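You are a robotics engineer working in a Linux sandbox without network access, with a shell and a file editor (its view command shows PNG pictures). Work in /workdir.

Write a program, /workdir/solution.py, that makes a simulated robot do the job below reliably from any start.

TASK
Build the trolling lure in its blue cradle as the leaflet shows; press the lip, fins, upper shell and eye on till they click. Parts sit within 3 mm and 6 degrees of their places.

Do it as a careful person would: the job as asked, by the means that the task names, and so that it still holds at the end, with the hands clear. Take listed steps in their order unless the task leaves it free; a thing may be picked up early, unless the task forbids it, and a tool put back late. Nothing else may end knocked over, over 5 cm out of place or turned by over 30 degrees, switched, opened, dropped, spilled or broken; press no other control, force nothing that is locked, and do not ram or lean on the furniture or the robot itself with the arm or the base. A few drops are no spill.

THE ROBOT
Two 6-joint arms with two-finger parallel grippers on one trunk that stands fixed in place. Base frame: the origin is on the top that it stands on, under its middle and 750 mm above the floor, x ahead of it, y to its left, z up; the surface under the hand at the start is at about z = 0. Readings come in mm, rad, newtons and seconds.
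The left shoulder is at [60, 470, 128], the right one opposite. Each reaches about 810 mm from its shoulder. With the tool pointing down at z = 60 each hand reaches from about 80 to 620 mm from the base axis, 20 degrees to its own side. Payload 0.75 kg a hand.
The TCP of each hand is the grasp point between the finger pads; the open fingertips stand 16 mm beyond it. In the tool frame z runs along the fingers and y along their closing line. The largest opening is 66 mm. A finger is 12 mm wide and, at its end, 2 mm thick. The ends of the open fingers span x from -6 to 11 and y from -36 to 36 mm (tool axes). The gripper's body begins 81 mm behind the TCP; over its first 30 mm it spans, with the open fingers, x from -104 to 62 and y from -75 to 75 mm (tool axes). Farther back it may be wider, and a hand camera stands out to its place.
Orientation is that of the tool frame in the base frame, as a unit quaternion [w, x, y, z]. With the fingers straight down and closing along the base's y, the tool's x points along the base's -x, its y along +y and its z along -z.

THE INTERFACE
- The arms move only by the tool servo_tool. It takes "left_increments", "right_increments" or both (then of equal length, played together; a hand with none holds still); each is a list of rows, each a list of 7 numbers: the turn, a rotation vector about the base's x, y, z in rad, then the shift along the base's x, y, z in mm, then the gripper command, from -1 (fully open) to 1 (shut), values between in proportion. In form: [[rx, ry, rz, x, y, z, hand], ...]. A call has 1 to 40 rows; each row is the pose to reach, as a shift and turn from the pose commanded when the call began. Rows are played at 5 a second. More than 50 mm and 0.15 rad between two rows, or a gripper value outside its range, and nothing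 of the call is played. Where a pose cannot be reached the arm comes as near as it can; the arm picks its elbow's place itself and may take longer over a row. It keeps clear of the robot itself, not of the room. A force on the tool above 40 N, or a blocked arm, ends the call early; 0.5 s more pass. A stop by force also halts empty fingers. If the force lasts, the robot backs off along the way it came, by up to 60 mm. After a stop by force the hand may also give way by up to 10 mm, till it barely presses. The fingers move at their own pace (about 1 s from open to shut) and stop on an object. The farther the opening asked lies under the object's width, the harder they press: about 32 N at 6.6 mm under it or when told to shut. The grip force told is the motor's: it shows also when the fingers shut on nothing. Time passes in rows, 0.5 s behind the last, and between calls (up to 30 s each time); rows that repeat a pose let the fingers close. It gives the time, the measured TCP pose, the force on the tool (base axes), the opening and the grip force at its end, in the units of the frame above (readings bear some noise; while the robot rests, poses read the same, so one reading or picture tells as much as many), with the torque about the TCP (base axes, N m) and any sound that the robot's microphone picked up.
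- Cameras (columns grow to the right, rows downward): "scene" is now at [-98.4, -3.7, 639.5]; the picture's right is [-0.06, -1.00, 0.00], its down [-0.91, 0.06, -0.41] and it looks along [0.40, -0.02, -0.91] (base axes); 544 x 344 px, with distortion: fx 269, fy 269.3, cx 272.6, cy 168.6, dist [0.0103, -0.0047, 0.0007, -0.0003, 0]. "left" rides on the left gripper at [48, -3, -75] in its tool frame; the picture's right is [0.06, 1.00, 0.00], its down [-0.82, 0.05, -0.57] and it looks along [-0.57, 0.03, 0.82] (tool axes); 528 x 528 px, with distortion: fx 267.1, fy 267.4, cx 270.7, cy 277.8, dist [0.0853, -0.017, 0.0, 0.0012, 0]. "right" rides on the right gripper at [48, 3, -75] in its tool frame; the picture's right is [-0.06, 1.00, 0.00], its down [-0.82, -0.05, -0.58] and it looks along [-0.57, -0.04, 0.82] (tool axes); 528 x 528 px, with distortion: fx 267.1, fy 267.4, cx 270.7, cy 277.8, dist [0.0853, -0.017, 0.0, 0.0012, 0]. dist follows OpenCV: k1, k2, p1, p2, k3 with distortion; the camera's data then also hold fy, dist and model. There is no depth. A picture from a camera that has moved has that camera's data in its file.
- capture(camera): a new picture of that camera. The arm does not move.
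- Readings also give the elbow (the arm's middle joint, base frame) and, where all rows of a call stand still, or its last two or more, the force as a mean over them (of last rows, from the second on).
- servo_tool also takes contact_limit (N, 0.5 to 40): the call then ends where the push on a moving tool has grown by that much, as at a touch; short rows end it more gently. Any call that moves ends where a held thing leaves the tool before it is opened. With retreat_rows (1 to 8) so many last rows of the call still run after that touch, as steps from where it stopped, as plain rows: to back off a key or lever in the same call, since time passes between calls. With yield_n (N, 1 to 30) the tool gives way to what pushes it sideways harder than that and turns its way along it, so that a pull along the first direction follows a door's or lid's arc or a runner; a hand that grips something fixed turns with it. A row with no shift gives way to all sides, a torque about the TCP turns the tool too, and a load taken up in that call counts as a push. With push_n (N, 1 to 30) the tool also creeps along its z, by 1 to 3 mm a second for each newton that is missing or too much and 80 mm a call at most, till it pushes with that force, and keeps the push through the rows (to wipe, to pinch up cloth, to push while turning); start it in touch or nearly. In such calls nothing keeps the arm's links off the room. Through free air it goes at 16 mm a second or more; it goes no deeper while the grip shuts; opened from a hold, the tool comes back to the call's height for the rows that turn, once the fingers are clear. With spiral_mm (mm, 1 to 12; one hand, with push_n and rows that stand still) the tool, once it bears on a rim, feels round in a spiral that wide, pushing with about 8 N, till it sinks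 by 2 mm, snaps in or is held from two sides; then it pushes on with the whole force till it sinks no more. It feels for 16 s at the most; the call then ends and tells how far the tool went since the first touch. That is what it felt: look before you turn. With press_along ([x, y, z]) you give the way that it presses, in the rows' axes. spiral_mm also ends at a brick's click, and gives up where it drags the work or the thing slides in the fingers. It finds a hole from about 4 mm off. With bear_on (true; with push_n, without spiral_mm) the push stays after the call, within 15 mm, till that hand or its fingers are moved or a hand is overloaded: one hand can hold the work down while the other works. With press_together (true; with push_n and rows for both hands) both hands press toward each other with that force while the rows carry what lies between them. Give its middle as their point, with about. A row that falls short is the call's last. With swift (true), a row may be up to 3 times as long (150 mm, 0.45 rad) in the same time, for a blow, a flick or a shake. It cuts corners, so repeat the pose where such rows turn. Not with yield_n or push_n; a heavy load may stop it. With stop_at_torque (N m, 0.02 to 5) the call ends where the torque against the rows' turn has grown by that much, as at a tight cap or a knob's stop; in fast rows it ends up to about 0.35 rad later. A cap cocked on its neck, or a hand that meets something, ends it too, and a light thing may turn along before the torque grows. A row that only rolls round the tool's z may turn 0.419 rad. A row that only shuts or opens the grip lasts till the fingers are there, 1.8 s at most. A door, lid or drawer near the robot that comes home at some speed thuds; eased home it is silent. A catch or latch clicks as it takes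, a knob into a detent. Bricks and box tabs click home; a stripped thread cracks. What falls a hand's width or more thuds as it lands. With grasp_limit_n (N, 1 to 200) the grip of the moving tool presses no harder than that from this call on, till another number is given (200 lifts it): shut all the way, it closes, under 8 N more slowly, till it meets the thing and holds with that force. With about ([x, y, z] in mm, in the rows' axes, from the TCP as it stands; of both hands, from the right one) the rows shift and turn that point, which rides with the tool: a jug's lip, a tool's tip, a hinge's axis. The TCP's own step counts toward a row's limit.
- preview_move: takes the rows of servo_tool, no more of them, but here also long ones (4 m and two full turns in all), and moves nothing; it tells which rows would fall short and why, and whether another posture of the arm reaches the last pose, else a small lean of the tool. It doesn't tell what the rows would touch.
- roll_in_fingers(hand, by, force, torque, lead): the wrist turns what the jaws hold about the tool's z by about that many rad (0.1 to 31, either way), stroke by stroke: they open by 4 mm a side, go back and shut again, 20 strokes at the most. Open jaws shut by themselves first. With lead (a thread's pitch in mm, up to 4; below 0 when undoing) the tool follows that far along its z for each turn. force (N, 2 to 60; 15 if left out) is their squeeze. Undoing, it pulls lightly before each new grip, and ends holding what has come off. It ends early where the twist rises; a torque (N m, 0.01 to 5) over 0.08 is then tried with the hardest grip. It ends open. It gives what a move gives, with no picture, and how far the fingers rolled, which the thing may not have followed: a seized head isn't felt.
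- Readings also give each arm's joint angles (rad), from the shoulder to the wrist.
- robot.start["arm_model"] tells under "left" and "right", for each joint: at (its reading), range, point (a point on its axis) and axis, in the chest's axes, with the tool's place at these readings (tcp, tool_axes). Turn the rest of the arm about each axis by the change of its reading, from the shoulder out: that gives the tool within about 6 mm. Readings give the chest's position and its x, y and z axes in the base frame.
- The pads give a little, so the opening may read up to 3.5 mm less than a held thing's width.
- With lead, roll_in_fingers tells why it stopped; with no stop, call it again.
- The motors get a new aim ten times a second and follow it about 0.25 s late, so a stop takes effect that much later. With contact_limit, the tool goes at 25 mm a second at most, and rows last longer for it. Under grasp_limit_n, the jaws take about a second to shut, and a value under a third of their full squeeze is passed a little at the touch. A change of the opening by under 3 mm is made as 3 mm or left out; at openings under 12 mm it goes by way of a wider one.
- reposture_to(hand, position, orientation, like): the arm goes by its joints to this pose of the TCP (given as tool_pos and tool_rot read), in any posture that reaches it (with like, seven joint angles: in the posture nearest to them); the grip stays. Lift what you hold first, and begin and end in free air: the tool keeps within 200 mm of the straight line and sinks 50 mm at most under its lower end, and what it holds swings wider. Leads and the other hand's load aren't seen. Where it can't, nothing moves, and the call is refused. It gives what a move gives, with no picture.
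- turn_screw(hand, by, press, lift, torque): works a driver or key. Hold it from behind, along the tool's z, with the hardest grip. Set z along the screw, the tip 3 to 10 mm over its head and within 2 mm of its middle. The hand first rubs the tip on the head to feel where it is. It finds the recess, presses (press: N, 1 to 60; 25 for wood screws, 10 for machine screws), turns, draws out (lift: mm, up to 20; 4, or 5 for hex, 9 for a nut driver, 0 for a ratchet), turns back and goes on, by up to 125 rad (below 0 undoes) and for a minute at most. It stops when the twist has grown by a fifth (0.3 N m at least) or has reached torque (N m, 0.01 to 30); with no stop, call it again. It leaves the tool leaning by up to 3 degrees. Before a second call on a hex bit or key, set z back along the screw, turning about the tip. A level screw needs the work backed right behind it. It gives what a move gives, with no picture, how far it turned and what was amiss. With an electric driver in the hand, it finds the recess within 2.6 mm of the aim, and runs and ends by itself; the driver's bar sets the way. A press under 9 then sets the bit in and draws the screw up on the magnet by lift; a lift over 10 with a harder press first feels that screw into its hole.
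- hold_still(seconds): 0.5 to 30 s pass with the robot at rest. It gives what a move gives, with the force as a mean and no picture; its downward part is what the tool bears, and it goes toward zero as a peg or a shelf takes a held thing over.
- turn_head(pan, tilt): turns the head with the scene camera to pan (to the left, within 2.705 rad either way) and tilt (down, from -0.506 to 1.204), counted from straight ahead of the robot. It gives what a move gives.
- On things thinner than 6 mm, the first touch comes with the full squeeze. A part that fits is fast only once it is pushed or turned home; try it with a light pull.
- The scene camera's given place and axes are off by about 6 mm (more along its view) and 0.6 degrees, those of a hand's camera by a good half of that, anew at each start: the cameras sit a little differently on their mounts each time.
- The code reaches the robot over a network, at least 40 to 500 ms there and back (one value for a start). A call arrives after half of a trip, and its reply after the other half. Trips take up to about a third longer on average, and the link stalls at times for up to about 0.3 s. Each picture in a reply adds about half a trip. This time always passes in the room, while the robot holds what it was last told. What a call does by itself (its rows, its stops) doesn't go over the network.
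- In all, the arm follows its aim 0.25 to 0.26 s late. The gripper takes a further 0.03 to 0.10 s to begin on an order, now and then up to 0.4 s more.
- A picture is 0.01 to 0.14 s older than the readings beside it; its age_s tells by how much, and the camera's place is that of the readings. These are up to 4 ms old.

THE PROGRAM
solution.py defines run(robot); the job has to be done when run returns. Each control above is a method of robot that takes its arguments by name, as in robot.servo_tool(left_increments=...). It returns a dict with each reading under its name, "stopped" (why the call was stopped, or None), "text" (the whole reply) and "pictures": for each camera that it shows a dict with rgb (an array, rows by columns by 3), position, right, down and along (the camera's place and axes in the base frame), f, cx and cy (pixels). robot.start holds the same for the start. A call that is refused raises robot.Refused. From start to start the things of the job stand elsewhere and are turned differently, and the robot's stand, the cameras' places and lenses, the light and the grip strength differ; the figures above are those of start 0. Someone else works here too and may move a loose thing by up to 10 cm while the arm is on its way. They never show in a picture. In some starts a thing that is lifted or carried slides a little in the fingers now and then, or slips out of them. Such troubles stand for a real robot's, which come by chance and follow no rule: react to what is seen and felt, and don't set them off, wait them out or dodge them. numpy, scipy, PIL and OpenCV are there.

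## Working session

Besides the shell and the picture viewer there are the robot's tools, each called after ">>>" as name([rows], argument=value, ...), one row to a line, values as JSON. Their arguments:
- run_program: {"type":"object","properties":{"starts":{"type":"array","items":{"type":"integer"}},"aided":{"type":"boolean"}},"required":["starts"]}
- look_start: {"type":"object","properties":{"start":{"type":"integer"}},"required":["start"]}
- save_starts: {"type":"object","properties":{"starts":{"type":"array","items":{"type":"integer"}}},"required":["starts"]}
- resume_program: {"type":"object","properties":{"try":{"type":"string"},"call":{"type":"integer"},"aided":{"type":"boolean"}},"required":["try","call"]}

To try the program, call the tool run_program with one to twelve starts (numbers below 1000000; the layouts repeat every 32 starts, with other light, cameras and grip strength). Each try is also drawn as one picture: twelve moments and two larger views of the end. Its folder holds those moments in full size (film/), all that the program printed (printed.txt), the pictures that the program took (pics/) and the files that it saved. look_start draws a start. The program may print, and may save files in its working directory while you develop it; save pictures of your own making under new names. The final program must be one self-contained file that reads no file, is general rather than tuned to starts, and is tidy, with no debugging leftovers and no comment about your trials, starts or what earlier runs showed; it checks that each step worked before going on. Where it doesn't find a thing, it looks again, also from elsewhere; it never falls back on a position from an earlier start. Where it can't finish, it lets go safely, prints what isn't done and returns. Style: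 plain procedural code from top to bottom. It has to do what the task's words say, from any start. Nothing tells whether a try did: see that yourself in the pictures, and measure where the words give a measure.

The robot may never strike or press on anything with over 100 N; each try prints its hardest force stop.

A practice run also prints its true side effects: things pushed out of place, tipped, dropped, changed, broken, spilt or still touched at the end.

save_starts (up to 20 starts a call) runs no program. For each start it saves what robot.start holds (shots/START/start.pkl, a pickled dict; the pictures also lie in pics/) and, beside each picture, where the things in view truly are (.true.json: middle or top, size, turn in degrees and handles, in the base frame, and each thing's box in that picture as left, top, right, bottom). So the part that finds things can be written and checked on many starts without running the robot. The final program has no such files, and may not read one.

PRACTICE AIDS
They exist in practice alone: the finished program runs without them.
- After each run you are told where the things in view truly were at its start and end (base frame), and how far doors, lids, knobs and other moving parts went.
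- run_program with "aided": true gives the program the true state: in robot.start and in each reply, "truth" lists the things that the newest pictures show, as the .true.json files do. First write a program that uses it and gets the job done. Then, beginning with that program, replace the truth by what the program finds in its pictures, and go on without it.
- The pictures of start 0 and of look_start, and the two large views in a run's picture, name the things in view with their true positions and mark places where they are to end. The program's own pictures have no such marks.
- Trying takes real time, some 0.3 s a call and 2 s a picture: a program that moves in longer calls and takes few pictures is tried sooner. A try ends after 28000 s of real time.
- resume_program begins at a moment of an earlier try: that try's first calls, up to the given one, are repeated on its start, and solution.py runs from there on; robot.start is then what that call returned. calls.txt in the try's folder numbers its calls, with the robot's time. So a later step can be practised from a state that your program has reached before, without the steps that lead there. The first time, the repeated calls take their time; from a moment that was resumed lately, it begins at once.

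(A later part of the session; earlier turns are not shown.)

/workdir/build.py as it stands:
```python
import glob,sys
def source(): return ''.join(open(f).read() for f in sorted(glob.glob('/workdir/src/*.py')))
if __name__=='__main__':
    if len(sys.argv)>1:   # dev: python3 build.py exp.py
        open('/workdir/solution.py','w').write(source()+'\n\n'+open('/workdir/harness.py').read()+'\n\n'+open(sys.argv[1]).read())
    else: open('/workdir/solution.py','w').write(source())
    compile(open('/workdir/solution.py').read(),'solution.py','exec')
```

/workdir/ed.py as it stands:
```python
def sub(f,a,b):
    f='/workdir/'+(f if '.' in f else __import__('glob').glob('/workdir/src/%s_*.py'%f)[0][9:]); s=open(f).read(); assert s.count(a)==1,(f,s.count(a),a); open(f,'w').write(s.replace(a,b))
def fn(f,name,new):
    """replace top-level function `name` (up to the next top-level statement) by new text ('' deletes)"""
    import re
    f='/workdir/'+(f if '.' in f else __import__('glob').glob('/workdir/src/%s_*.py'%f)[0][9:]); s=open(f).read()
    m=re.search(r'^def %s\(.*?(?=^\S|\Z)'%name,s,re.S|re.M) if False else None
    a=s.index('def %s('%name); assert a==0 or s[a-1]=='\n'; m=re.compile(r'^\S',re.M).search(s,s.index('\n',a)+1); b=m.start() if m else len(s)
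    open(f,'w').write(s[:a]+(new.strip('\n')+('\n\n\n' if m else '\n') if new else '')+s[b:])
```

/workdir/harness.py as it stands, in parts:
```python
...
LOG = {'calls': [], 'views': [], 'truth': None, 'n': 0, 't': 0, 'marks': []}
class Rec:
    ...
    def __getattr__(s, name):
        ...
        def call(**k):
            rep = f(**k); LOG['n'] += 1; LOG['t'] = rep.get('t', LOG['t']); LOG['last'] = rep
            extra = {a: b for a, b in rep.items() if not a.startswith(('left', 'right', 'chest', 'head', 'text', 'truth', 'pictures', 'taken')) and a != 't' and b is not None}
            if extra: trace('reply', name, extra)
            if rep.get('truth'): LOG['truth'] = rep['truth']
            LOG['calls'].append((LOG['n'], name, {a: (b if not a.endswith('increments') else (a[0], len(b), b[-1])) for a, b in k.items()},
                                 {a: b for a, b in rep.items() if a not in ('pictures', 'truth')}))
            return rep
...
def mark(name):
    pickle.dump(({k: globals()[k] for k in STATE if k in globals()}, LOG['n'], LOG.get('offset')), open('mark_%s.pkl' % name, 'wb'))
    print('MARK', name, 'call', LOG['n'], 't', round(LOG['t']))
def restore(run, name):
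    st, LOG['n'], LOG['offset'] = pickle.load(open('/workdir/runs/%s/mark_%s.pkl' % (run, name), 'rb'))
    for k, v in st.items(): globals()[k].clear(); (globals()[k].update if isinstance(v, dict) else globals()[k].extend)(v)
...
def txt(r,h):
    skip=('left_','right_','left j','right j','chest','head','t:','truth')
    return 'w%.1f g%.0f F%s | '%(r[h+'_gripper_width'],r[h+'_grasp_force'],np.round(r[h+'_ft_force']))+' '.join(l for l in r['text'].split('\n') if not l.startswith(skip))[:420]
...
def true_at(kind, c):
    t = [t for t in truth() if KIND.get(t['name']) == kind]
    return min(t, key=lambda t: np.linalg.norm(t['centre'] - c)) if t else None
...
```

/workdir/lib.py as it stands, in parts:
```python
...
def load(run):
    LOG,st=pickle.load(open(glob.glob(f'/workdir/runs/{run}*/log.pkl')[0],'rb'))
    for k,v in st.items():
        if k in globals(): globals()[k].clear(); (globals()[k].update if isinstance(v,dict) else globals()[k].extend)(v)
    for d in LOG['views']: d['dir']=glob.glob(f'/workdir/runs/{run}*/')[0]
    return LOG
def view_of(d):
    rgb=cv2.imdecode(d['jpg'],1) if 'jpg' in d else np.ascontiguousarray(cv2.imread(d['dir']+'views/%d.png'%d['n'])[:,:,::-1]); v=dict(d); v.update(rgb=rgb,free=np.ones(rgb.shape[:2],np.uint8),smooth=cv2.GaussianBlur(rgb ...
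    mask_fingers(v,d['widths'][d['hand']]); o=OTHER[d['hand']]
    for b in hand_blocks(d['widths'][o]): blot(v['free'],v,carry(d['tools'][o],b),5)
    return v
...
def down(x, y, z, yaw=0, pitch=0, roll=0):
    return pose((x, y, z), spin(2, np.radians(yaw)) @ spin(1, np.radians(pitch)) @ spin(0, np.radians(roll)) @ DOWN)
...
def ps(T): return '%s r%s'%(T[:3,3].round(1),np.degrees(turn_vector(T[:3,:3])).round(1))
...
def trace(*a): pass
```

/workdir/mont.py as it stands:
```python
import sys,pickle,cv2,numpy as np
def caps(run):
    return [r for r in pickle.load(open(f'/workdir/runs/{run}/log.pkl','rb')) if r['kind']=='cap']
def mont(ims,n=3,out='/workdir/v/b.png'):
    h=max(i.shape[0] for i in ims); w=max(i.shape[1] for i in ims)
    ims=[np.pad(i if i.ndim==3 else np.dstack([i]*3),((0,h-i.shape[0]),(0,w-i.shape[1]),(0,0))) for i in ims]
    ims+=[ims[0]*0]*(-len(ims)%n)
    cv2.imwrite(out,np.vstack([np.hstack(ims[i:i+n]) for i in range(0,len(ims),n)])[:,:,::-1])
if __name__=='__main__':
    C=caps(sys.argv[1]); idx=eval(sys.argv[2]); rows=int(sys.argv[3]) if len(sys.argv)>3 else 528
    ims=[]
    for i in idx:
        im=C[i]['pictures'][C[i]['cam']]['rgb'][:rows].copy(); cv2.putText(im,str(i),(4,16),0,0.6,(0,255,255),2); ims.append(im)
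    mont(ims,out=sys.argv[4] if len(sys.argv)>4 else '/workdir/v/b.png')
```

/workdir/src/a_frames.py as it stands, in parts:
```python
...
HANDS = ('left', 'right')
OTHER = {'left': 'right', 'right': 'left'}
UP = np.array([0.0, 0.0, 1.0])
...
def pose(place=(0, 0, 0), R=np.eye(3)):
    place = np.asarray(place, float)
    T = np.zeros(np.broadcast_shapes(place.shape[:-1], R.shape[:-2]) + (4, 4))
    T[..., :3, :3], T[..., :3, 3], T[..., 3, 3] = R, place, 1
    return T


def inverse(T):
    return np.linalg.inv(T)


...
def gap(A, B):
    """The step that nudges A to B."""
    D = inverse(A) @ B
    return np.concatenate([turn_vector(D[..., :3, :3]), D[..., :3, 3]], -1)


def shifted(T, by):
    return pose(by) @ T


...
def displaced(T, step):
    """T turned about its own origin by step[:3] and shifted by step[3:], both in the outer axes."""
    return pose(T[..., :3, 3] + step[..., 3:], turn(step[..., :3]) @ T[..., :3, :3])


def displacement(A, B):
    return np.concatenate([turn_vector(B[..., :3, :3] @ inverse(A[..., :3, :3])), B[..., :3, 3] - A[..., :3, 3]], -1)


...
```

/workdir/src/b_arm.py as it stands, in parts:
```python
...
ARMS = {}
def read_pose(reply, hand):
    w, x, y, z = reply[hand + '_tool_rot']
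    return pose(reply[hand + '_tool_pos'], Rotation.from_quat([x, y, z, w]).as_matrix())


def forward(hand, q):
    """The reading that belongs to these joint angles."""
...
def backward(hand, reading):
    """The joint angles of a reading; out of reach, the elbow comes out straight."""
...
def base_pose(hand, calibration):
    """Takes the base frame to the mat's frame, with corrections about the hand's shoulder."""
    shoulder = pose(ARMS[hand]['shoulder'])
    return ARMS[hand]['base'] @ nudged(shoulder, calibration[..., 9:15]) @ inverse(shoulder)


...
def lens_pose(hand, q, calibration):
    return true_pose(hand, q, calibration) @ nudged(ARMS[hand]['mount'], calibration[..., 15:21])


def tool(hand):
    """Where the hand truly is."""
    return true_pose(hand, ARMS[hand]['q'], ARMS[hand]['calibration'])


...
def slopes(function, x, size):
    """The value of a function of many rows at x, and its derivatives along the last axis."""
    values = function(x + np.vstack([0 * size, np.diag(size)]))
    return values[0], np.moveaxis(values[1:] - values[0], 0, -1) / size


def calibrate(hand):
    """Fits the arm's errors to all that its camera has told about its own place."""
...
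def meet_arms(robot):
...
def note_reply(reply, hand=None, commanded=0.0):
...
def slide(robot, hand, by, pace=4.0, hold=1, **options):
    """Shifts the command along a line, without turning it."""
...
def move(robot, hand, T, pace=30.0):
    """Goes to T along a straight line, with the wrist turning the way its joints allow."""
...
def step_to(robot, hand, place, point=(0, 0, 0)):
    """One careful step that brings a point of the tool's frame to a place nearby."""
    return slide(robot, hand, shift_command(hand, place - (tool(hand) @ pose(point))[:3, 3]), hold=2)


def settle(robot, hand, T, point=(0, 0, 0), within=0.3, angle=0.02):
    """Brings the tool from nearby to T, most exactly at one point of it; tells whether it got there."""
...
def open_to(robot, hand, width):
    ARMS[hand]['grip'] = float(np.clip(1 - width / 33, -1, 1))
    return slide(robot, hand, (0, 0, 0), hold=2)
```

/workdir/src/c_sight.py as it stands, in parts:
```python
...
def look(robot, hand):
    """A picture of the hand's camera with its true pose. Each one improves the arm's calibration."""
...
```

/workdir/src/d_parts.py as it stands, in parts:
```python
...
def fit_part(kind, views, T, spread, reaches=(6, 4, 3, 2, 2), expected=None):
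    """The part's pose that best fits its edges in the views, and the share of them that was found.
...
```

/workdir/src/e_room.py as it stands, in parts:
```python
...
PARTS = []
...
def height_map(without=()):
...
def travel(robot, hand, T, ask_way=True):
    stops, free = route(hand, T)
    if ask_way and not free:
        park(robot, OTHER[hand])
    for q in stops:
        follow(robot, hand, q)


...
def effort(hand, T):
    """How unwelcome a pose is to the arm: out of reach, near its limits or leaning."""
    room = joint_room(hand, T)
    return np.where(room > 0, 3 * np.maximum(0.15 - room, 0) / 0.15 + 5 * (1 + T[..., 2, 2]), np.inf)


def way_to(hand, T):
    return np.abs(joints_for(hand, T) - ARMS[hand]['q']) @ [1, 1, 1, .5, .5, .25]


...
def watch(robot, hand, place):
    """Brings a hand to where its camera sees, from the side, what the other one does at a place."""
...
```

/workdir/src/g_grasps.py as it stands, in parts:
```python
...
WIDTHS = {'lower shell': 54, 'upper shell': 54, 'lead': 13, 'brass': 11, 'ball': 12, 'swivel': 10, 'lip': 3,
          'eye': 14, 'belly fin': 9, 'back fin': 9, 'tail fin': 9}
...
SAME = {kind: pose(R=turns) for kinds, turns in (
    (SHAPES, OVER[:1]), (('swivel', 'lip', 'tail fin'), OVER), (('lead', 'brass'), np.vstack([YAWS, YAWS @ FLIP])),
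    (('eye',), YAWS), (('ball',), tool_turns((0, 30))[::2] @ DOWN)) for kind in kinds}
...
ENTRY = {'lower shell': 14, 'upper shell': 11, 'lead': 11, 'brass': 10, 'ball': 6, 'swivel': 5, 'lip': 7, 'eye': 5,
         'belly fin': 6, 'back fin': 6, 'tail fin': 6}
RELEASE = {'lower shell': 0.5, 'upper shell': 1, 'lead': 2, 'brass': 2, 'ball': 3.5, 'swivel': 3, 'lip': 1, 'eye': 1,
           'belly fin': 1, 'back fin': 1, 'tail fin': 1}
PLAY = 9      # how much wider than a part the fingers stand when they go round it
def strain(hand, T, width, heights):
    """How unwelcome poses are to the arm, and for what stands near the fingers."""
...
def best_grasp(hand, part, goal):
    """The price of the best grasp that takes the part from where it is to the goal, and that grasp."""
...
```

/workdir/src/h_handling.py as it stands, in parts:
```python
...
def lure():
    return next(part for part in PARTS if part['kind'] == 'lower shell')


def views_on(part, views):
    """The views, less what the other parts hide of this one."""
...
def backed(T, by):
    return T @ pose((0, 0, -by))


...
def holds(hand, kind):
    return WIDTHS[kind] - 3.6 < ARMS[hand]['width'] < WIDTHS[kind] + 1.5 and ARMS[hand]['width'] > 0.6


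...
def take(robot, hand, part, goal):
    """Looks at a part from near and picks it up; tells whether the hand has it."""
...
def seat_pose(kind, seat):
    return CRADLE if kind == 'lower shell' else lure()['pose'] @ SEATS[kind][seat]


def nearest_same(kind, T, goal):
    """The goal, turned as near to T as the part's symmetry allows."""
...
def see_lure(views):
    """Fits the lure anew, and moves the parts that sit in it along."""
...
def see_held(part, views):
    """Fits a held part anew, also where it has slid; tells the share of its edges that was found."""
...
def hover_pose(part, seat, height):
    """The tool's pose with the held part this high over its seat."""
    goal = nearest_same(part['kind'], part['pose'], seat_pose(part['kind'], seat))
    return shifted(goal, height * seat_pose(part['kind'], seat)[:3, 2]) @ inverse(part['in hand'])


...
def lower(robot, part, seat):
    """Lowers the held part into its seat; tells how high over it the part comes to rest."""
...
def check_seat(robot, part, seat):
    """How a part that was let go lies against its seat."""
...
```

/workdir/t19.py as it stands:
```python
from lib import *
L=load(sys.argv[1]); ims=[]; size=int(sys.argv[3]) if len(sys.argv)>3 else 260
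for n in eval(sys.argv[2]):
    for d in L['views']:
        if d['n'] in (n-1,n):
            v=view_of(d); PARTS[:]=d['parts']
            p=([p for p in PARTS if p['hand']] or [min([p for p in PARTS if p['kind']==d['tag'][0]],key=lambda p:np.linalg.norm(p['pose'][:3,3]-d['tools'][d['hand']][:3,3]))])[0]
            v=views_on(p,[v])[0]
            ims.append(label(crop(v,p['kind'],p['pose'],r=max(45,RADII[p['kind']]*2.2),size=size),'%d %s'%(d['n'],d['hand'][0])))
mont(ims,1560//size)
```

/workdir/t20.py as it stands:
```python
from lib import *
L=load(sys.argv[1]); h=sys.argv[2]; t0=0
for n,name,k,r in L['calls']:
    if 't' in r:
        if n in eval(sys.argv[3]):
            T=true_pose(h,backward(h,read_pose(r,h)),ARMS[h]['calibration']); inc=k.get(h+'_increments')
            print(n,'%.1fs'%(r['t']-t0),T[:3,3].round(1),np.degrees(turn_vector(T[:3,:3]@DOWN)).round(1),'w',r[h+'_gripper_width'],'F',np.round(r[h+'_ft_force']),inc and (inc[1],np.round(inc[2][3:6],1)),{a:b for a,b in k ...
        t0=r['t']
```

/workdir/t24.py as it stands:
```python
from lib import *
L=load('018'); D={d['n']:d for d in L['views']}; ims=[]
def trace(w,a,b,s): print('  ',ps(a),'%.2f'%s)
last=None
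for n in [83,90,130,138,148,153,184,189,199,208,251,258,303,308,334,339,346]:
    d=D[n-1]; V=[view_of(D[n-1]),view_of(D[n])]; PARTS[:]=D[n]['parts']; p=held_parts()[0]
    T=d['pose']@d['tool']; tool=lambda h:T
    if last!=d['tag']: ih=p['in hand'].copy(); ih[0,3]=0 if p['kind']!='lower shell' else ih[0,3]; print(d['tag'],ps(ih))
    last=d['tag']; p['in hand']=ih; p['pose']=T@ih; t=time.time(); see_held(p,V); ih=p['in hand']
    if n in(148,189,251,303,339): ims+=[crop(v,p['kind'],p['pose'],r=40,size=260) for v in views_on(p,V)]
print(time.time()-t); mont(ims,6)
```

View /workdir/v/b.png

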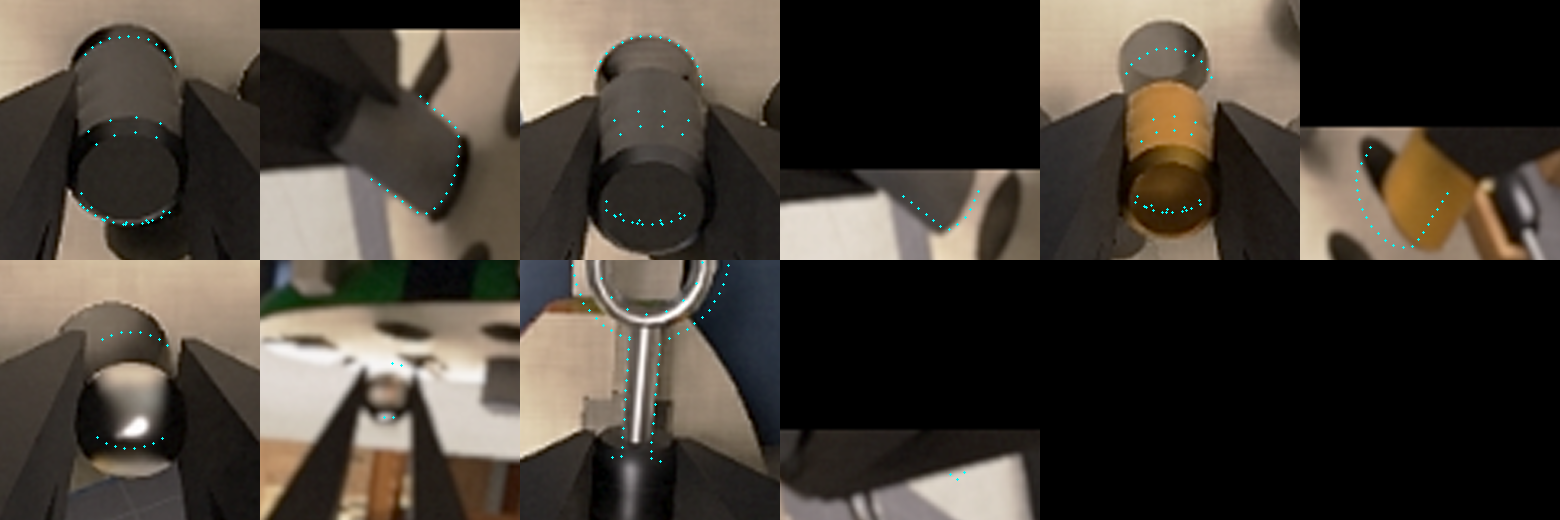

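```bash
cd /workdir; sed -i "1s/.*/exec(open('lib.py').read())/" t24.py; python3 t24.py | tr -s ' '
```

```text
('lower shell', 0) [-5.7 0. -6.2] r[-127.4 -127.1 -0.2]
 [-8.4 0.1 -5.1] r[125. 124.8 -5.4] 0.72
 [-8.4 0.1 -5.2] r[125. 124.7 -5.5] 0.74
('lead', 0) [0. 0. 3.] r[126.4 127.1 0.7]
 [-2.8 0.1 2.7] r[-126.7 -127.2 1. ] 0.70
 [-2.8 0.2 2.4] r[-126.7 -127.4 0.2] 0.69
 [-2.9 0.3 2.6] r[-126.9 -127.2 0.5] 0.73
 [-3. 0.2 2.5] r[-126.7 -127.6 -1. ] 0.73
('lead', 1) [0. 0. 2.6] r[142.3 109.1 0.2]
 [-2.3 0.3 0.5] r[141.6 108.5 0.6] 0.64
 [-1.9 0.3 -0.1] r[142.4 108.5 0.7] 0.68
 [-2. 0.4 -0.1] r[142.4 108.3 0.7] 0.67
 [-2.1 0.3 0.1] r[142.1 108.1 0.9] 0.76
('brass', 0) [0. 0. 2.4] r[126.9 126.5 0.4]
 [-2.9 -0. 0.5] r[124.7 124.9 6.4] 0.56
 [-2.9 0.1 0.7] r[125.1 125.8 6.3] 0.55
('ball', 0) [ 0. -0.1 -3.7] r[ -47. -173.3 0.8]
 [-2. 0. -6.5] r[ -45.4 -168.1 3.1] 0.78
 [-2.4 0.1 -6. ] r[ -45.2 -168.3 3. ] 0.78
('swivel', 0) [ 0. 0. -0.8] r[-126. -126.7 0.3]
 [-3.1 -0.1 1.2] r[-126.1 -127. 0.8] 0.44
 [-2.9 -0.2 1. ] r[-125.5 -126.7 1.8] 0.44
 [-2.9 -0.1 1. ] r[-125.4 -126.4 1.9] 0.42
0.06111717224121094
```

View /workdir/v/b.png

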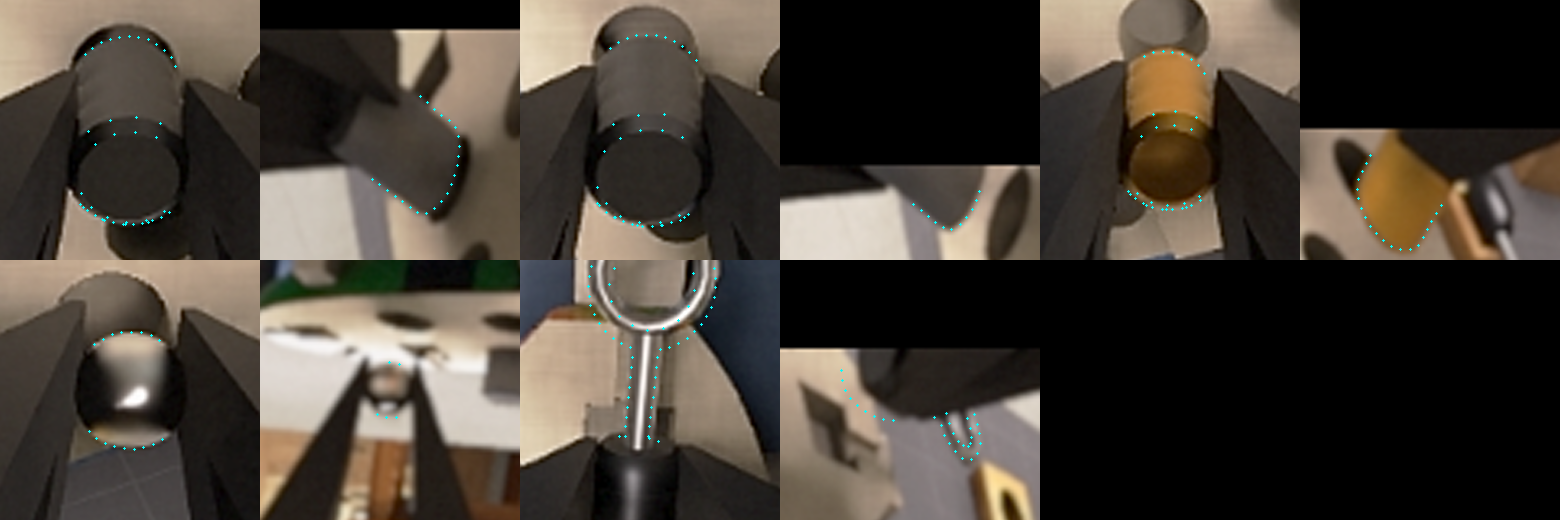

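```bash
cd /workdir; cat > fixmark.py <<'E'
exec(open('lib.py').read())
def fix(run,name,logs):
    byp={}
    for l in logs: byp.update({tuple(np.round(d['pose'][:3,3],3)):d for d in load(l)['views']})
    f=glob.glob('runs/%s*/mark_%s.pkl'%(run,name))[0]; st,n,off=pickle.load(open(f,'rb')); ARMS.clear(); ARMS.update(st['ARMS'])
    for h in HANDS:
        ARMS[h]['sightings']=[(byp[tuple(np.round(T[:3,3],3))]['qs'][h],T,C) for q,T,C in ARMS[h]['sightings']]; calibrate(h); calibrate(h)
        e=np.array([displacement(lens_pose(h,q,ARMS[h]['calibration']),T) for q,T,C in ARMS[h]['sightings']]); print(run,h,e[:,3:].std(0),ARMS[h]['calibration'][18:])
    pickle.dump((st,n,off),open(f,'wb'))
fix('018','swi',['016_start34','018'])
for s in range(32,48): fix('01[67]_start%d'%s,'cal',['01[67]_start%d'%s])
E
python3 fixmark.py | head -8
python3 - <<'E'
from ed import *
fn('h','bring','''
def bring(robot, part, seat):
    """Carries the held part over its seat and lines it up there; tells whether it is still in the hand."""
    hand, kind = part['hand'], part['kind']
    goal = seat_pose(kind, seat)
    poses = shifted(goal, RELEASE[kind] * UP) @ SAME[kind] @ inverse(part['in hand'])
    prices = strain(hand, poses, WIDTHS[kind], height_map([part])) + 0.1 * way_to(hand, poses)
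    travel(robot, hand, shifted(poses[np.argmin(np.minimum(prices, 50 + effort(hand, poses)))], (ENTRY[kind] + 14) * UP))
    watch(robot, OTHER[hand], goal[:3, 3] + 12 * UP)
    angle = 0.008 if 'shell' in kind else 0.03
    for attempt in range(5):
        if not holds(hand, kind):
            return False
        views = [look(robot, side) for side in HANDS]
        if kind != 'lower shell':
            see_lure(views)
        see_held(part, views)
        T, point = hover_pose(part, seat, ENTRY[kind] + 2.5), part['in hand'][:3, 3]
        miss = displacement(part['pose'], T @ part['in hand'])
        trace('miss', miss)
        if np.hypot(*miss[3:5]) < 0.6 and abs(miss[5]) < 1.5 and np.linalg.norm(miss[:3]) < 1.5 * angle:
            break
        if np.linalg.norm(miss[:3]) > angle * (1.5 if attempt else 1):
            settle(robot, hand, shifted(T, 9 * UP), point, 9, angle)
        if tool(hand)[2, 3] > T[2, 3] + 7:
            step_to(robot, hand, (T @ pose(point))[:3, 3] + 3 * UP, point)
        settle(robot, hand, T, point, 0.35, 1)
    return True
''')
E
cat > exp.py <<'E'
def fetch(robot,kind,seat):
    goal=seat_pose(kind,seat); LOG['tag']=(kind,seat); trace('=====',kind,seat)
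    price,hand,k=min((best_grasp(h,p,goal)[0],h,k) for h in HANDS for k,p in enumerate(PARTS) if p['kind']==kind and p['seat'] is None)
    part=PARTS[k]
    if not take(robot,hand,part,goal): print(kind,'not taken'); return None
    if not bring(robot,part,seat): print(kind,'lost'); return None
    return part
def push(robot,hand,force,rows=8,**o):
    d=-UP@base_pose(hand,ARMS[hand]['calibration'])[:3,:3]
    r=robot.servo_tool(**{hand+'_increments':[[0]*6+[ARMS[hand]['grip']]]*rows},push_n=force,press_along=d.tolist(),**o)
    note_reply(r); ARMS[hand]['slack']=np.zeros(6); return r
def clicky(robot,kind):
    part=fetch(robot,kind,0)
    if part is None: return
    mark(kind[:2]+'0'); hand=part['hand']; goal=nearest_same(kind,part['pose'],seat_pose(kind,0)); lower(robot,part,0)
    for f in (5,10,15,22):
        t=LOG['t']; r=push(robot,hand,f); trace('push',f,gap(goal,part['pose']),'%.1fs'%(LOG['t']-t),txt(r,hand))
        v=look(robot,OTHER[hand]); trace('  lure',*fit_part('lower shell',views_on(lure(),[v]),lure()['pose'],[.03,.06,.02,1.5,1.5,1.5]))
        if 'click' in r['text']: break
    r=slide(robot,hand,(0,0,0),hold=2); trace('rest',gap(goal,part['pose']),txt(r,hand))
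    T=tool(hand); part['hand']=None; open_to(robot,hand,WIDTHS[kind]+PLAY); trace('opened',displacement(T,tool(hand)))
    move(robot,hand,backed(T,26),6.); trace('backed',displacement(backed(T,26),tool(hand))); check_seat(robot,part,0)
    t=true_at(kind,part['pose'][:3,3]); print(kind,hand,ps(part['pose']),t['centre'],t['tilt'],'t',LOG['t']); mark(kind[:2])
def experiment(robot):
    restore('018_start34','swi')
    for kind in ('lip','belly fin','tail fin'): clicky(robot,kind)
E
python3 build.py exp.py
```

```text
018 left [0.16 0.12 0.16] [-3.84 -5.31  4.37 -0.42 -0.03  0.17]
018 right [0.19 0.26 0.19] [-0.71 -0.84  1.73 -0.37  0.12 -0.41]
01[67]_start32 left [0.17 0.14 0.17] [-3.36  6.49 -7.89 -0.48  0.02  0.11]
01[67]_start32 right [0.09 0.23 0.1 ] [-2.64 -0.42 -6.12 -0.43  0.19 -0.32]
01[67]_start33 left [0.16 0.2  0.16] [ 0.87 -1.64 -3.62 -0.41  0.05  0.1 ]
01[67]_start33 right [0.15 0.15 0.2 ] [ 1.75  1.21 -3.28 -0.59  0.08 -0.22]
01[67]_start34 left [0.18 0.1  0.12] [-3.88 -5.32  4.36 -0.33  0.    0.06]
01[67]_start34 right [0.15 0.23 0.14] [-0.8  -0.89  1.73 -0.42  0.16 -0.4 ]
```

>>> resume_program(try="018_start34", call=352, aided=true)

```text
start 34: the program crashed; ended at 785 s after 155 calls; force stops 0; side effects: lure belly fin is still touched; picture: runs/019_start34/film.png
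truly, at the start (base frame, mm): lower lure shell middle [318.0, 129.0, 24.0], turned -90.0 degrees; lead ballast weight middle [86.0, 285.0, 21.0], turned -32.0 degrees; lead ballast weight middle [191.0, 165.0, 21.0], turned 180.0 degrees; brass ballast weight middle [149.0, 322.0, 10.0], turned 98.0 degrees; brass ballast weight middle [131.0, 280.0, 20.0], turned -166.0 degrees; rattle ball middle [266.0, 328.0, 6.0], turned -143.0 degrees; rattle ball middle [268.0, 201.0, 16.0], turned -90.0 degrees; rattle ball middle [212.0, 100.0, 16.0], turned 168.0 degrees; hook swivel middle [240.0, 88.0, 23.0], turned -90.0 degrees; hook swivel middle [240.0, 26.0, 23.0], turned -90.0 degrees; hook swivel middle [240.0, -36.0, 23.0], turned -90.0 degrees; diving lip middle [246.0, -133.0, 31.0], turned -130.0 degrees; tail fin middle [53.0, -229.0, 9.0], turned -10.0 degrees; back fin middle [195.0, -262.0, 24.0], turned -173.0 degrees; belly fin middle [170.0, -158.0, 14.0], turned -79.0 degrees; upper lure shell middle [318.0, -140.0, 30.0], turned -90.0 degrees
truly, at the end (base frame, mm): lower lure shell middle [146.0, 3.0, 34.0], turned -90.0 degrees; lead ballast weight middle [136.0, 20.0, 44.0], turned -30.0 degrees; lead ballast weight middle [136.0, 44.0, 44.0], turned 167.0 degrees; brass ballast weight middle [149.0, 322.0, 10.0], turned 98.0 degrees; brass ballast weight middle [137.0, -5.0, 44.0], turned -105.0 degrees; rattle ball middle [156.0, 64.0, 44.0], turned 176.0 degrees; hook swivel middle [240.0, 89.0, 23.0], turned -90.0 degrees; hook swivel middle [148.0, 105.0, 44.0], turned 90.0 degrees; hook swivel middle [240.0, -35.0, 23.0], turned -90.0 degrees; diving lip middle [105.0, 103.0, 24.0], turned -24.0 degrees; tail fin middle [53.0,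 -229.0, 9.0], turned -10.0 degrees; back fin middle [195.0, -262.0, 24.0], turned -173.0 degrees; belly fin middle [127.0, -78.0, 44.0], turned -92.0 degrees; upper lure shell middle [318.0, -140.0, 30.0], turned -90.0 degrees; lure cradle middle [146.0, 4.0, 26.0], turned -90.0 degrees; lure work board middle [218.0, 1.0, 15.0], turned -90.0 degrees
MARK li0 call 422 t 673
lip right [-81.3  86.1  43.8] r[-0.5 -0.9 39.5] [-113.  103.   24.] 102 t 696.7
MARK li call 441 t 697
MARK be0 call 497 t 770
calls 507 pics 33 sim t 785 real 337 cpu 10
Traceback (most recent call last):
  File "solution.py", line 1500, in run
    try: experiment(robot)
         ~~~~~~~~~~^^^^^^^
  File "solution.py", line 1552, in experiment
    for kind in ('lip','belly fin','tail fin'): clicky(robot,kind)
                                                ~~~~~~^^^^^^^^^^^^
  File "solution.py", line 1543, in clicky
    t=LOG['t']; r=push(robot,hand,f); trace('push',f,gap(goal,part['pose']),'%.1fs'%(LOG['t']-t),txt(r,hand))
                  ~~~~^^^^^^^^^^^^^^
  File "solution.py", line 1536, in push
    r=robot.servo_tool(**{hand+'_increments':[[0]*6+[ARMS[hand]['grip']]]*rows},push_n=force,press_along=d.tolist(),**o)
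  File "solution.py", line 1468, in call
    if extra: trace('reply', name, extra)
              ~~~~~^^^^^^^^^^^^^^^^^^^^^^
  File "solution.py", line 1519, in trace
    line = '%d %s %s' % (LOG['n'], what, ' '.join(fmt(x) for x in a))
                                         ~~~~~~~~^^^^^^^^^^^^^^^^^^^
  File "solution.py", line 1519, in <genexpr>
    line = '%d %s %s' % (LOG['n'], what, ' '.join(fmt(x) for x in a))
                                                  ~~~^^^
  File "solution.py", line 1510, in fmt
    if isinstance(x, dict): return '%s@%s s%.2f' % (x['kind'], middle(x['kind'], x['pose']).round(1), x['score'])
                                                    ~^^^^^^^^
KeyError: 'kind'
```

```bash
cd /workdir; cat runs/019_start34/trace.txt | cut -c1-190
```

```text
352 ===== lip 0
359 confirm lip@[ 27.7 -132.9 31.3] s0.59 lip@[ 27.9 -132.1 30.4] s0.75
367 at right [0.2 0.2 0.4] r[ 0.4 -0.2 0. ] lean 14 0.96
369 lifted 1.80
374 lure [-72.3 1.7 44.1] r[-0. 0.1 -0.1] 0.74
374 held [-6.7 0.1 -5.7] r[ 1. 16.6 0. ] 0.90
374 miss [ 2.7 -4.9 -17.4] r[12.3 11. -0. ]
385 lure [-72.5 2.5 44.4] r[-0.1 -0.4 -0.2] 0.66
385 held [ 3.6 -0. 5.6] r[ 0.1 11. 1.2] 0.82
385 miss [-0.3 -0.4 3.7] r[4.5 6.6 2. ]
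396 lure [-72.3 2.3 44.1] r[ 0.1 0. -0.2] 0.69
396 held [ 0.1 -0. 0.1] r[-0.2 -0.2 -0.2] 0.75
396 miss [-0.4 -1.3 -1.6] r[ 1.5 0.6 -0.6]
406 lure [-72.4 2.5 43.8] r[ 0.2 -0.1 -0.2] 0.69
406 held [ 0.2 -0. 0.1] r[-0. -0.1 -0.3] 0.78
406 miss [-0.2 1.3 1.9] r[ 1.5 0.5 -1.2]
416 lure [-72.5 2.4 43.7] r[ 0.3 0.1 -0.3] 0.70
416 held [-0.1 -0. 0.2] r[ 0.1 0.1 -0. ] 0.85
416 miss [1. 0.6 1.1] r[ 1.8 0.7 -1. ]
423 low [-0.2 0.1 7.4] r[-1.6 0.1 1.1]
424 low [-0.2 0.4 5.8] r[-1.2 -0. 1.2]
425 low [0.4 1. 5.7] r[-0.3 -0.5 0.6]
426 low [0.8 1.2 5.5] r[-0.2 -0.8 0.6]
427 low [1.1 1.8 5.4] r[ 0.2 -1. 0.5]
428 low [1. 2.9 5. ] r[ 0.4 -1.2 0.5]
429 push 5 [0.3 2.2 4.8] r[-0.4 -1. 0.6] 2.2s w1.8 g33 F[-2. -3. 7.] |
430 lure [-72.5 2.4 43.7] r[ 0.3 0.1 -0.3] 0.00
431 push 10 [0.4 2.4 4.8] r[-0.2 -1.2 0.8] 2.5s w1.8 g34 F[ 1. -4. 12.] |
432 lure [-72.5 2.4 43.7] r[ 0.3 0.1 -0.3] 0.00
433 push 15 [1.2 3.5 4.8] r[ 0.2 -1.4 0.8] 2.4s w1.8 g33 F[ 0. -6. 16.] |
434 lure [-72.5 2.4 43.7] r[ 0.3 0.1 -0.3] 0.00
435 push 22 [2. 4.7 4.1] r[ 0.9 -1.7 0.6] 2.4s w1.8 g33 F[ 0. -8. 22.] |
436 lure [-72.5 2.4 43.7] r[ 0.3 0.1 -0.3] 0.00
437 rest [2.2 5.1 4. ] r[ 1. -1.7 0.5] w1.8 g33 F[-0. -7. 22.] |
438 opened [ 2. 0.6 -4.5] r[-0.2 -0.3 -0.3]
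439 backed [ -7. -2.2 -23.9] r[-1.8 0.5 0.3]
441 lure [-72.9 3. 44.2] r[-0.2 -1.1 -0.4] 0.50
441 seat [0. 0. 0.] r[-0. 0. -0.1] 0.00
441 ===== belly fin 0
447 confirm belly fin@[ -47.7 -157.6 15.1] s0.77 belly fin@[ -47.4 -157.3 15.5] s0.77
460 at right [-0.2 0.4 -0.2] r[ 0.1 -0.2 0.3] lean 3 0.09
462 lifted 7.50
468 lure [-71.9 1.7 45.7] r[-1. -0.6 -0.5] 0.23
468 held [0.1 0. 1.6] r[-0.4 -1.7 -1.1] 0.78
468 miss [ 2.6 1.7 -6.7] r[ 1. -2.2 -0.7]
479 lure [-71.9 -0.2 46.3] r[-1.6 -1.8 -0.5] 0.75
479 held [-0.4 0.1 0.5] r[-0.4 0.5 -0.2] 0.81
479 miss [ 1.5 -4.6 2.3] r[-4.3 0.2 -0.6]
489 lure [-71.6 -0.4 46.3] r[-1.9 -0.3 0.2] 0.71
489 held [0.3 0. 0.1] r[-0.3 0.2 -0.3] 0.82
489 miss [ 0.9 -0.1 0.2] r[1.9 1.5 0.2]
492 lure [-71.5 -0.3 46.3] r[-1.9 -0.3 0.2] 0.70
492 held [-0.3 -0.1 -0. ] r[-0.2 0.3 0.1] 0.86
492 miss [ 0.3 0. -0.5] r[2.2 1.8 0.3]
497 lure [-71.6 -0.2 46.3] r[-1.9 -0.2 0.3] 0.74
497 held [-0.1 0.1 0.1] r[-0.5 -0.6 -0.3] 0.87
497 miss [0.3 0.2 0.1] r[ 0.5 -0.4 -0.3]
498 low [ 0.7 -0.3 6.1] r[-0.3 0.3 0.3]
499 low [-0.8 -0.3 4.2] r[-0.1 0.3 0.3]
500 low [-0.9 0.3 1.1] r[0.4 0.2 0.1]
501 push 5 [-1.1 0.2 1.1] r[0.3 0.2 0.1] 2.2s w7.5 g33 F[2. 4. 6.] |
502 lure [-71.9 -0.2 46.4] r[-1.9 -0.7 -0. ] 0.77
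503 push 10 [-1.3 0.6 0.9] r[0.6 0.3 0.1] 2.4s w7.5 g33 F[ 0. 3. 10.] |
504 lure [-71.8 0.1 46.4] r[-1.9 -1.1 -0.1] 0.78
505 push 15 [-1.5 1.7 0.8] r[1. 0.3 0. ] 2.5s w7.5 g33 F[ 2. -1. 16.] |
506 lure [-71.8 1.1 46.4] r[-1.7 -1.7 -0.2] 0.77
```

```bash
cd /workdir; sed -i "s/if isinstance(x, dict): return/if isinstance(x, dict) and 'kind' in x: return/" harness.py; python3 - <<'E'
exec(open('lib.py').read())
L=load('019'); print(L['calls'][-1][0],L['calls'][-1][3].get('text'))
E
python3 t20.py 019 right "list(range(366,396))+list(range(422,440))"; python3 t19.py 019 "[359,374,385,416,430]" 390
```

```text
506 taken
366 1.4s [  29.4 -146.    32.2] [ 11.4 -12.3  89.4] w 12.2 F [-1. -2. -1.] (4, array([ 0.3, -0.2,  5.9])) 
367 1.4s [  27.7 -148.5   30.2] [ 11.4 -11.7  89.4] w 12.2 F [ 2.  4. -2.] (4, array([-2.2, -5.5,  2.1])) 
368 1.6s [  27.3 -149.    30.3] [ 11.4 -11.6  89.4] w 1.8 F [ 1.  3. -1.] (4, array([0., 0., 0.])) {'grasp_limit_n': 200}
369 2.2s [  28.7 -148.2   53.9] [ 11.4 -11.6  89.5] w 1.8 F [ 1. -0. -2.] (8, array([ 2.6,  4.1, 26.8])) 
370 1.9s [  29.7 -145.7   91.2] [ 11.5 -11.6  89.6] w 1.8 F [ 0.  0. -3.] (5, array([ 0.1,  0.7, 38.3])) 
371 3.2s [-85.6  94.2  86.7] [ 12.2  -5.6 129.3] w 1.8 F [-0. -7. -2.] (13, array([-118. ,  239.6,  -15.2])) 
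372 1.4s [-85.6  91.6  65.4] [ 11.9  -5.3 129.6] w 1.8 F [2. 6. 1.] (4, array([-0.7, -2. , -9.1])) 
375 3.9s [-84.7  85.1  52.3] [ 30.7 -12.9 126.9] w 1.8 F [ 1.  7. -0.] (6, array([ 7.1, -8.4, -8.5])) 
376 1.8s [-84.5  85.7  52.4] [ 31.1 -14.5 126.6] w 1.8 F [2. 0. 8.] (6, array([ -3.4,  -0.8, -14.9])) 
377 1.7s [-83.5  87.9  52.5] [ 30.9 -15.5 126.8] w 1.8 F [ 0. -6.  6.] (5, array([ 0.4,  3.1, -7.9])) 
378 1.4s [-83.4  88.5  52.5] [ 31.5 -16.4 126.3] w 1.8 F [ 2. -3. 15.] (4, array([-1.2, -3.5, -5.8])) 
379 1.4s [-83.4  88.7  52.6] [ 31.6 -17.  126.4] w 1.8 F [ 2. -2. 15.] (4, array([-0.9, -0.7, -4.2])) 
380 1.2s [-83.5  88.9  52.4] [ 31.8 -17.4 126.2] w 1.8 F [ 2. -4. 19.] (3, array([-0.8, -0.6, -3.7])) 
381 1.2s [-83.8  89.3  52.3] [ 31.8 -17.9 126.1] w 1.8 F [ 2. -4. 20.] (3, array([-0.6, -0.5, -3.2])) 
382 1.4s [-83.9  89.3  52.3] [ 32.1 -18.2 126.3] w 1.8 F [ 2. -2. 21.] (4, array([ 3. , -0.9, -2.8])) 
383 1.2s [-84.   89.6  52.2] [ 32.4 -18.5 126.2] w 1.8 F [ 1. -5. 23.] (3, array([ 0.1, -0.6, -3.1])) 
386 2.7s [-84.9  84.9  53. ] [ 41.6 -18.4 126.1] w 1.8 F [1. 5. 2.] (8, array([ 1.3, -0.6, 32. ])) 
387 1.6s [-85.5  86.8  53.1] [ 41.7 -19.  126.1] w 1.8 F [ 0. -5.  5.] (5, array([-1.7,  4.5, -9.7])) 
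388 1.4s [-85.3  87.6  53.4] [ 41.7 -19.  126.1] w 1.8 F [-3. -7.  3.] (4, array([2.9, 0.4, 3.2])) 
389 1.3s [-84.8  89.2  54. ] [ 41.8 -18.9 126.2] w 1.8 F [-2. -4. -1.] (3, array([1. , 1.2, 2.3])) 
390 1.4s [-84.5  90.   57.3] [ 41.6 -18.4 126.3] w 1.8 F [-2. -3. -1.] (4, array([0.9, 0.7, 6.5])) 
391 1.2s [-83.5  87.9  55.1] [ 41.6 -18.  126.3] w 1.8 F [1. 1. 0.] (3, array([-0.1, -3.1,  0.7])) 
392 1.4s [-84.5  89.4  57.6] [ 41.6 -18.  125.9] w 1.8 F [-1. -4. -1.] (4, array([-2. ,  4. ,  3.3])) 
393 1.4s [-83.5  87.8  55.2] [ 41.6 -18.  126.4] w 1.8 F [1. 2. 1.] (4, array([ 2.4, -3.4, -4.8])) 
394 1.4s [-83.6  90.   58.3] [ 41.6 -18.1 125.9] w 1.8 F [-2. -4. -0.] (4, array([-2.4,  3.7,  3.9])) 
422 1.2s [-83.9  88.4  56.3] [ 41.6 -17.8 126. ] w 1.8 F [ 1.  3. -0.] (3, array([-1.3, -2.5,  0.8])) 
423 1.5s [-84.2  88.6  54.7] [ 41.6 -18.3 126.2] w 1.8 F [1. 2. 0.] (4, array([-0.2, -0.2, -6.6])) 
424 1.6s [-84.5  88.8  53.1] [ 42.1 -18.6 126.2] w 1.8 F [ 0. -2.  8.] (5, array([ 2.7, -1.1, -8.4])) 
425 1.6s [-84.3  89.6  53.1] [ 42.6 -19.8 125.5] w 1.8 F [ 1. -7. 16.] (5, array([ -3.3,  -0.1, -10.1])) 
426 1.4s [-84.2  90.   52.9] [ 42.6 -20.2 125.6] w 1.8 F [ 2. -8. 18.] (4, array([-0.5, -0.2, -5. ])) 
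427 1.4s [-84.2  90.7  52.9] [ 42.9 -20.7 125.4] w 1.8 F [  1. -12.  21.] (4, array([-0. ,  0. , -4.5])) 
428 1.4s [-85.   91.4  52.5] [ 43.1 -21.  125.4] w 1.8 F [  0. -10.  22.] (4, array([-0.4, -0. , -4.5])) 
429 2.2s [-85.2  90.4  52.2] [ 42.3 -20.4 125.7] w 1.8 F [-2. -3.  7.] (8, array([0, 0, 0])) {'push_n': 5, 'press_along': [0.0012746868429607213, -0.002663465940616694, -0.9999956405518153]}
431 2.5s [-85.2  90.7  52.2] [ 42.5 -20.5 125.9] w 1.8 F [ 1. -4. 12.] (8, array([0, 0, 0])) {'push_n': 10, 'press_along': [0.0012746868429607213, -0.002663465940616694, -0.9999956405518153]}
433 2.4s [-85.3  92.   52.3] [ 42.8 -21.  125.8] w 1.8 F [ 0. -6. 16.] (8, array([0, 0, 0])) {'push_n': 15, 'press_along': [0.0012746868429607213, -0.002663465940616694, -0.9999956405518153]}
435 2.4s [-85.5  93.4  51.6] [ 43.4 -21.7 125.5] w 1.8 F [ 0. -8. 22.] (8, array([0, 0, 0])) {'push_n': 22, 'press_along': [0.0012746868429607213, -0.002663465940616694, -0.9999956405518153]}
437 1.4s [-85.5  93.8  51.5] [ 43.4 -21.9 125.4] w 1.8 F [-0. -7. 22.] (3, array([0., 0., 0.])) 
438 1.4s [-83.5  94.4  47. ] [ 42.9 -21.8 125.3] w 10.0 F [ 0. -6. 17.] (3, array([0., 0., 0.])) 
439 2.5s [-82.2  79.   47.8] [ 43.1 -19.5 125.5] w 11.8 F [-1.  8.  7.] (9, array([ 10. , -15.5,  26.6])) 
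```

View /workdir/v/b.png

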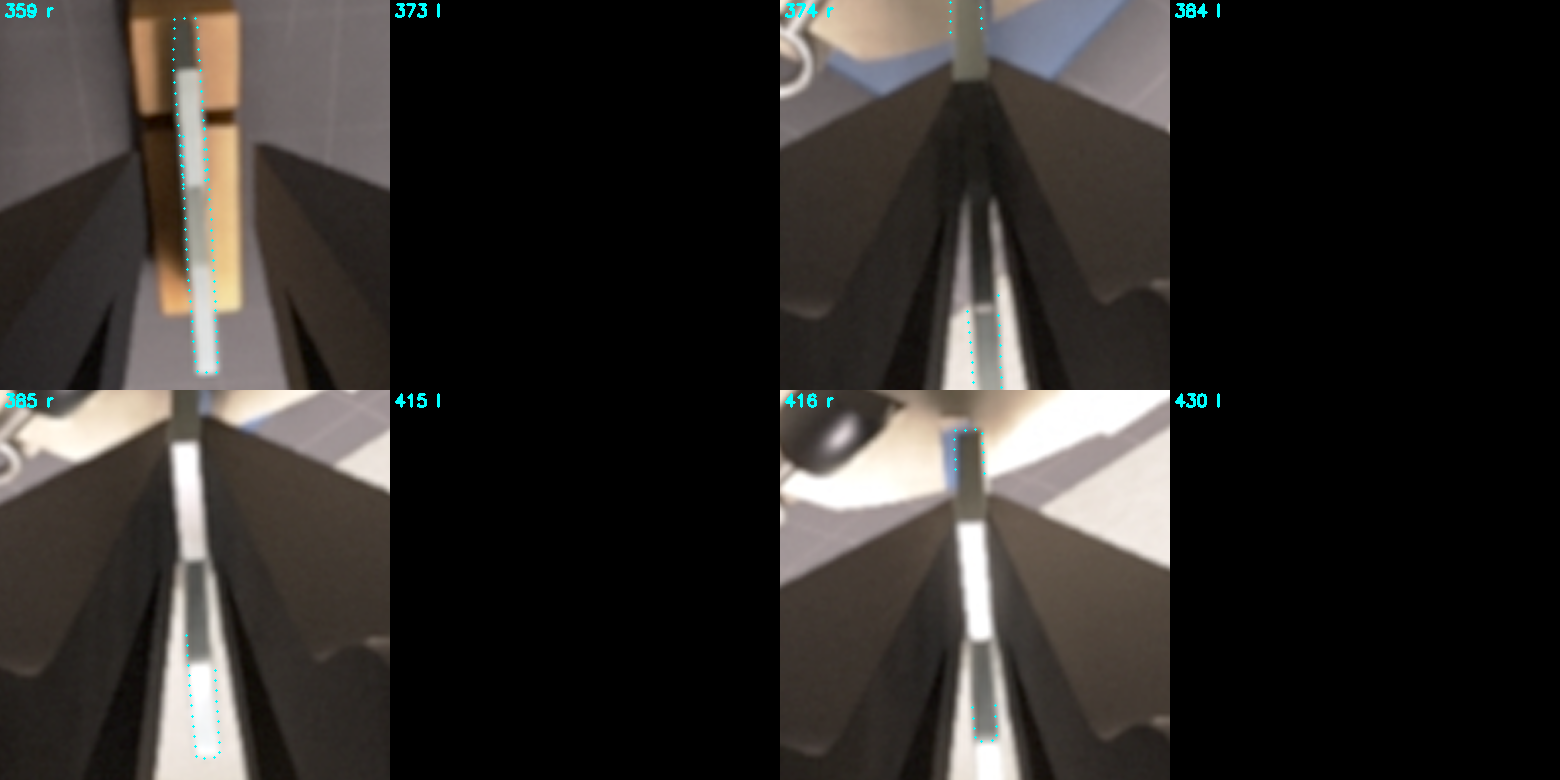

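```bash
cd /workdir; python3 - <<'E'
s=open('harness.py').read()
s=s.replace("(a[0], len(b), b[-1])","(a[0], len(b), b[-1])")
E
cat > t25.py <<'E'
exec(open('lib.py').read())
L=load('019'); h='right'; cmd=None; X=[];Y=[]
def jac(q):
    T=forward(h,q); return slopes(lambda q: displacement(T,forward(h,q)),q,np.full(6,1e-5))[1]
for n,name,k,r in L['calls']:
    if 't' not in r or n>428: continue
    q=backward(h,read_pose(r,h))
    if cmd is None: cmd=read_pose(r,h); continue
    inc=k.get(h+'_increments')
    if inc: cmd=displaced(cmd,np.array(inc[2][:6]))
    if n<372: continue
    w=np.r_[r[h+'_wrist_torque'],np.array(r[h+'_ft_force'])/1000]
    X.append(backward(h,cmd)-q); Y.append(-jac(q).T@w)
X=np.array(X);Y=np.array(Y)
for j in range(6):
    A=np.c_[X[:,j],np.ones(len(X))]; c=np.linalg.lstsq(A,Y[:,j],rcond=None)[0]; print(j,c,'res',(Y[:,j]-A@c).std().round(2),'range',np.ptp(X[:,j]).round(3),np.ptp(Y[:,j]).round(2))
E
python3 t25.py; cat > t26.py <<'E'
exec(open('lib.py').read())
L=load('019'); d=[d for d in L['views'] if d['n']==373][0]; PARTS[:]=d['parts']
for h in HANDS: ARMS[h]['q']=d['qs'][h]; ARMS[h]['width']=d['widths'][h]; print(ps(tool(h)))
_r=route
def route(h,T): r=_r(h,T); print('route',ps(T),r[1]); return r
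def travel(r,h,T): print('GO')
watch(None,'left',seat_pose('lip',0)[:3,3]+12*UP)
E
python3 t26.py
```

```text
0 [118.3   -0.32] res 0.47 range 0.014 2.47
1 [187.84   5.2 ] res 2.14 range 0.084 13.33
2 [192.07  -4.6 ] res 1.36 range 0.046 8.22
3 [30.71 -0.35] res 0.33 range 0.027 1.55
4 [-1.86 -0.18] res 0.68 range 0.024 2.56
5 [ 1.97 -0.  ] res 0.04 range 0.032 0.2
[ 41.  360.8 181.2] r[ 40.  174.6  -0. ]
[-85.6  91.6  65.4] r[-158.7   74.    14.6]
route [-177.2  155.2  107. ] r[-118.8   91.1  -85.7] False
route [-188.7  138.9  103.8] r[138.2 -18.2  74.3] False
route [-180.7  152.1  104.5] r[135.  -77.9  90. ] False
route [-186.6  143.6  102.8] r[139.3 -37.3  80.4] False
route [-183.9  148.1  103.1] r[138.3 -57.3  85.7] False
```

```bash
cd /workdir; cat > t27.py <<'E'
exec(open('lib.py').read())
L=load('018'); ims=[]
for n in (83,303):
    d=[d for d in L['views'] if d['n']==n][0]; v=view_of(d); im=(255*(v['rgb']/255.)**.5).astype(np.uint8)
    for c in cv2.findContours(v['free'],cv2.RETR_LIST,cv2.CHAIN_APPROX_SIMPLE)[0]: cv2.polylines(im,[c],True,(0,255,255),1)
    ims.append(im)
L=load('019')
for n in (467,):
    d=[d for d in L['views'] if d['n']==n][0]; v=view_of(d); im=(255*(v['rgb']/255.)**.5).astype(np.uint8)
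    for c in cv2.findContours(v['free'],cv2.RETR_LIST,cv2.CHAIN_APPROX_SIMPLE)[0]: cv2.polylines(im,[c],True,(0,255,255),1)
    ims.append(im)
mont(ims,3)
E
python3 t27.py
cat > exp.py <<'E'
def experiment(robot):
    meet_arms(robot); h='right'; R=[]
    for x,y,yaw,p in ((330,-400,0,0),(500,-420,0,-25)):
        T=down(x,y,25,yaw,p); ARMS[h]['grip']=1.0; move(robot,h,T); move(robot,h,down(x,y,8,yaw,p))
        cmd=None; S=[]
        def go(by):
            r=robot.servo_tool(right_increments=[[0,0,0,*(np.array(by)*k/3).tolist(),1] for k in (1,2,3,3,3,3)]); return r
        off=np.zeros(3)
        for to in [(0,0,-8),(0,0,-16),(0,0,-24),(0,0,-32),(8,0,-32),(-8,0,-32),(0,8,-32),(0,-8,-32),(0,14,-32),(0,-14,-32),(14,0,-32),(-14,0,-32),(0,0,-32),(0,0,-24),(0,0,-16),(0,0,-8),(0,0,10)]:
            r=go(np.array(to)-off); off=np.array(to,float); S.append((off,read_pose(r,h),r[h+'_ft_force'],r[h+'_wrist_torque'],r['stopped']))
        R.append(S); note_reply(r); ARMS[h]['slack']*=0; move(robot,h,down(x,y,60,yaw,p))
    LOG['R']=R
E
python3 build.py exp.py
```

```text
(no output)
```

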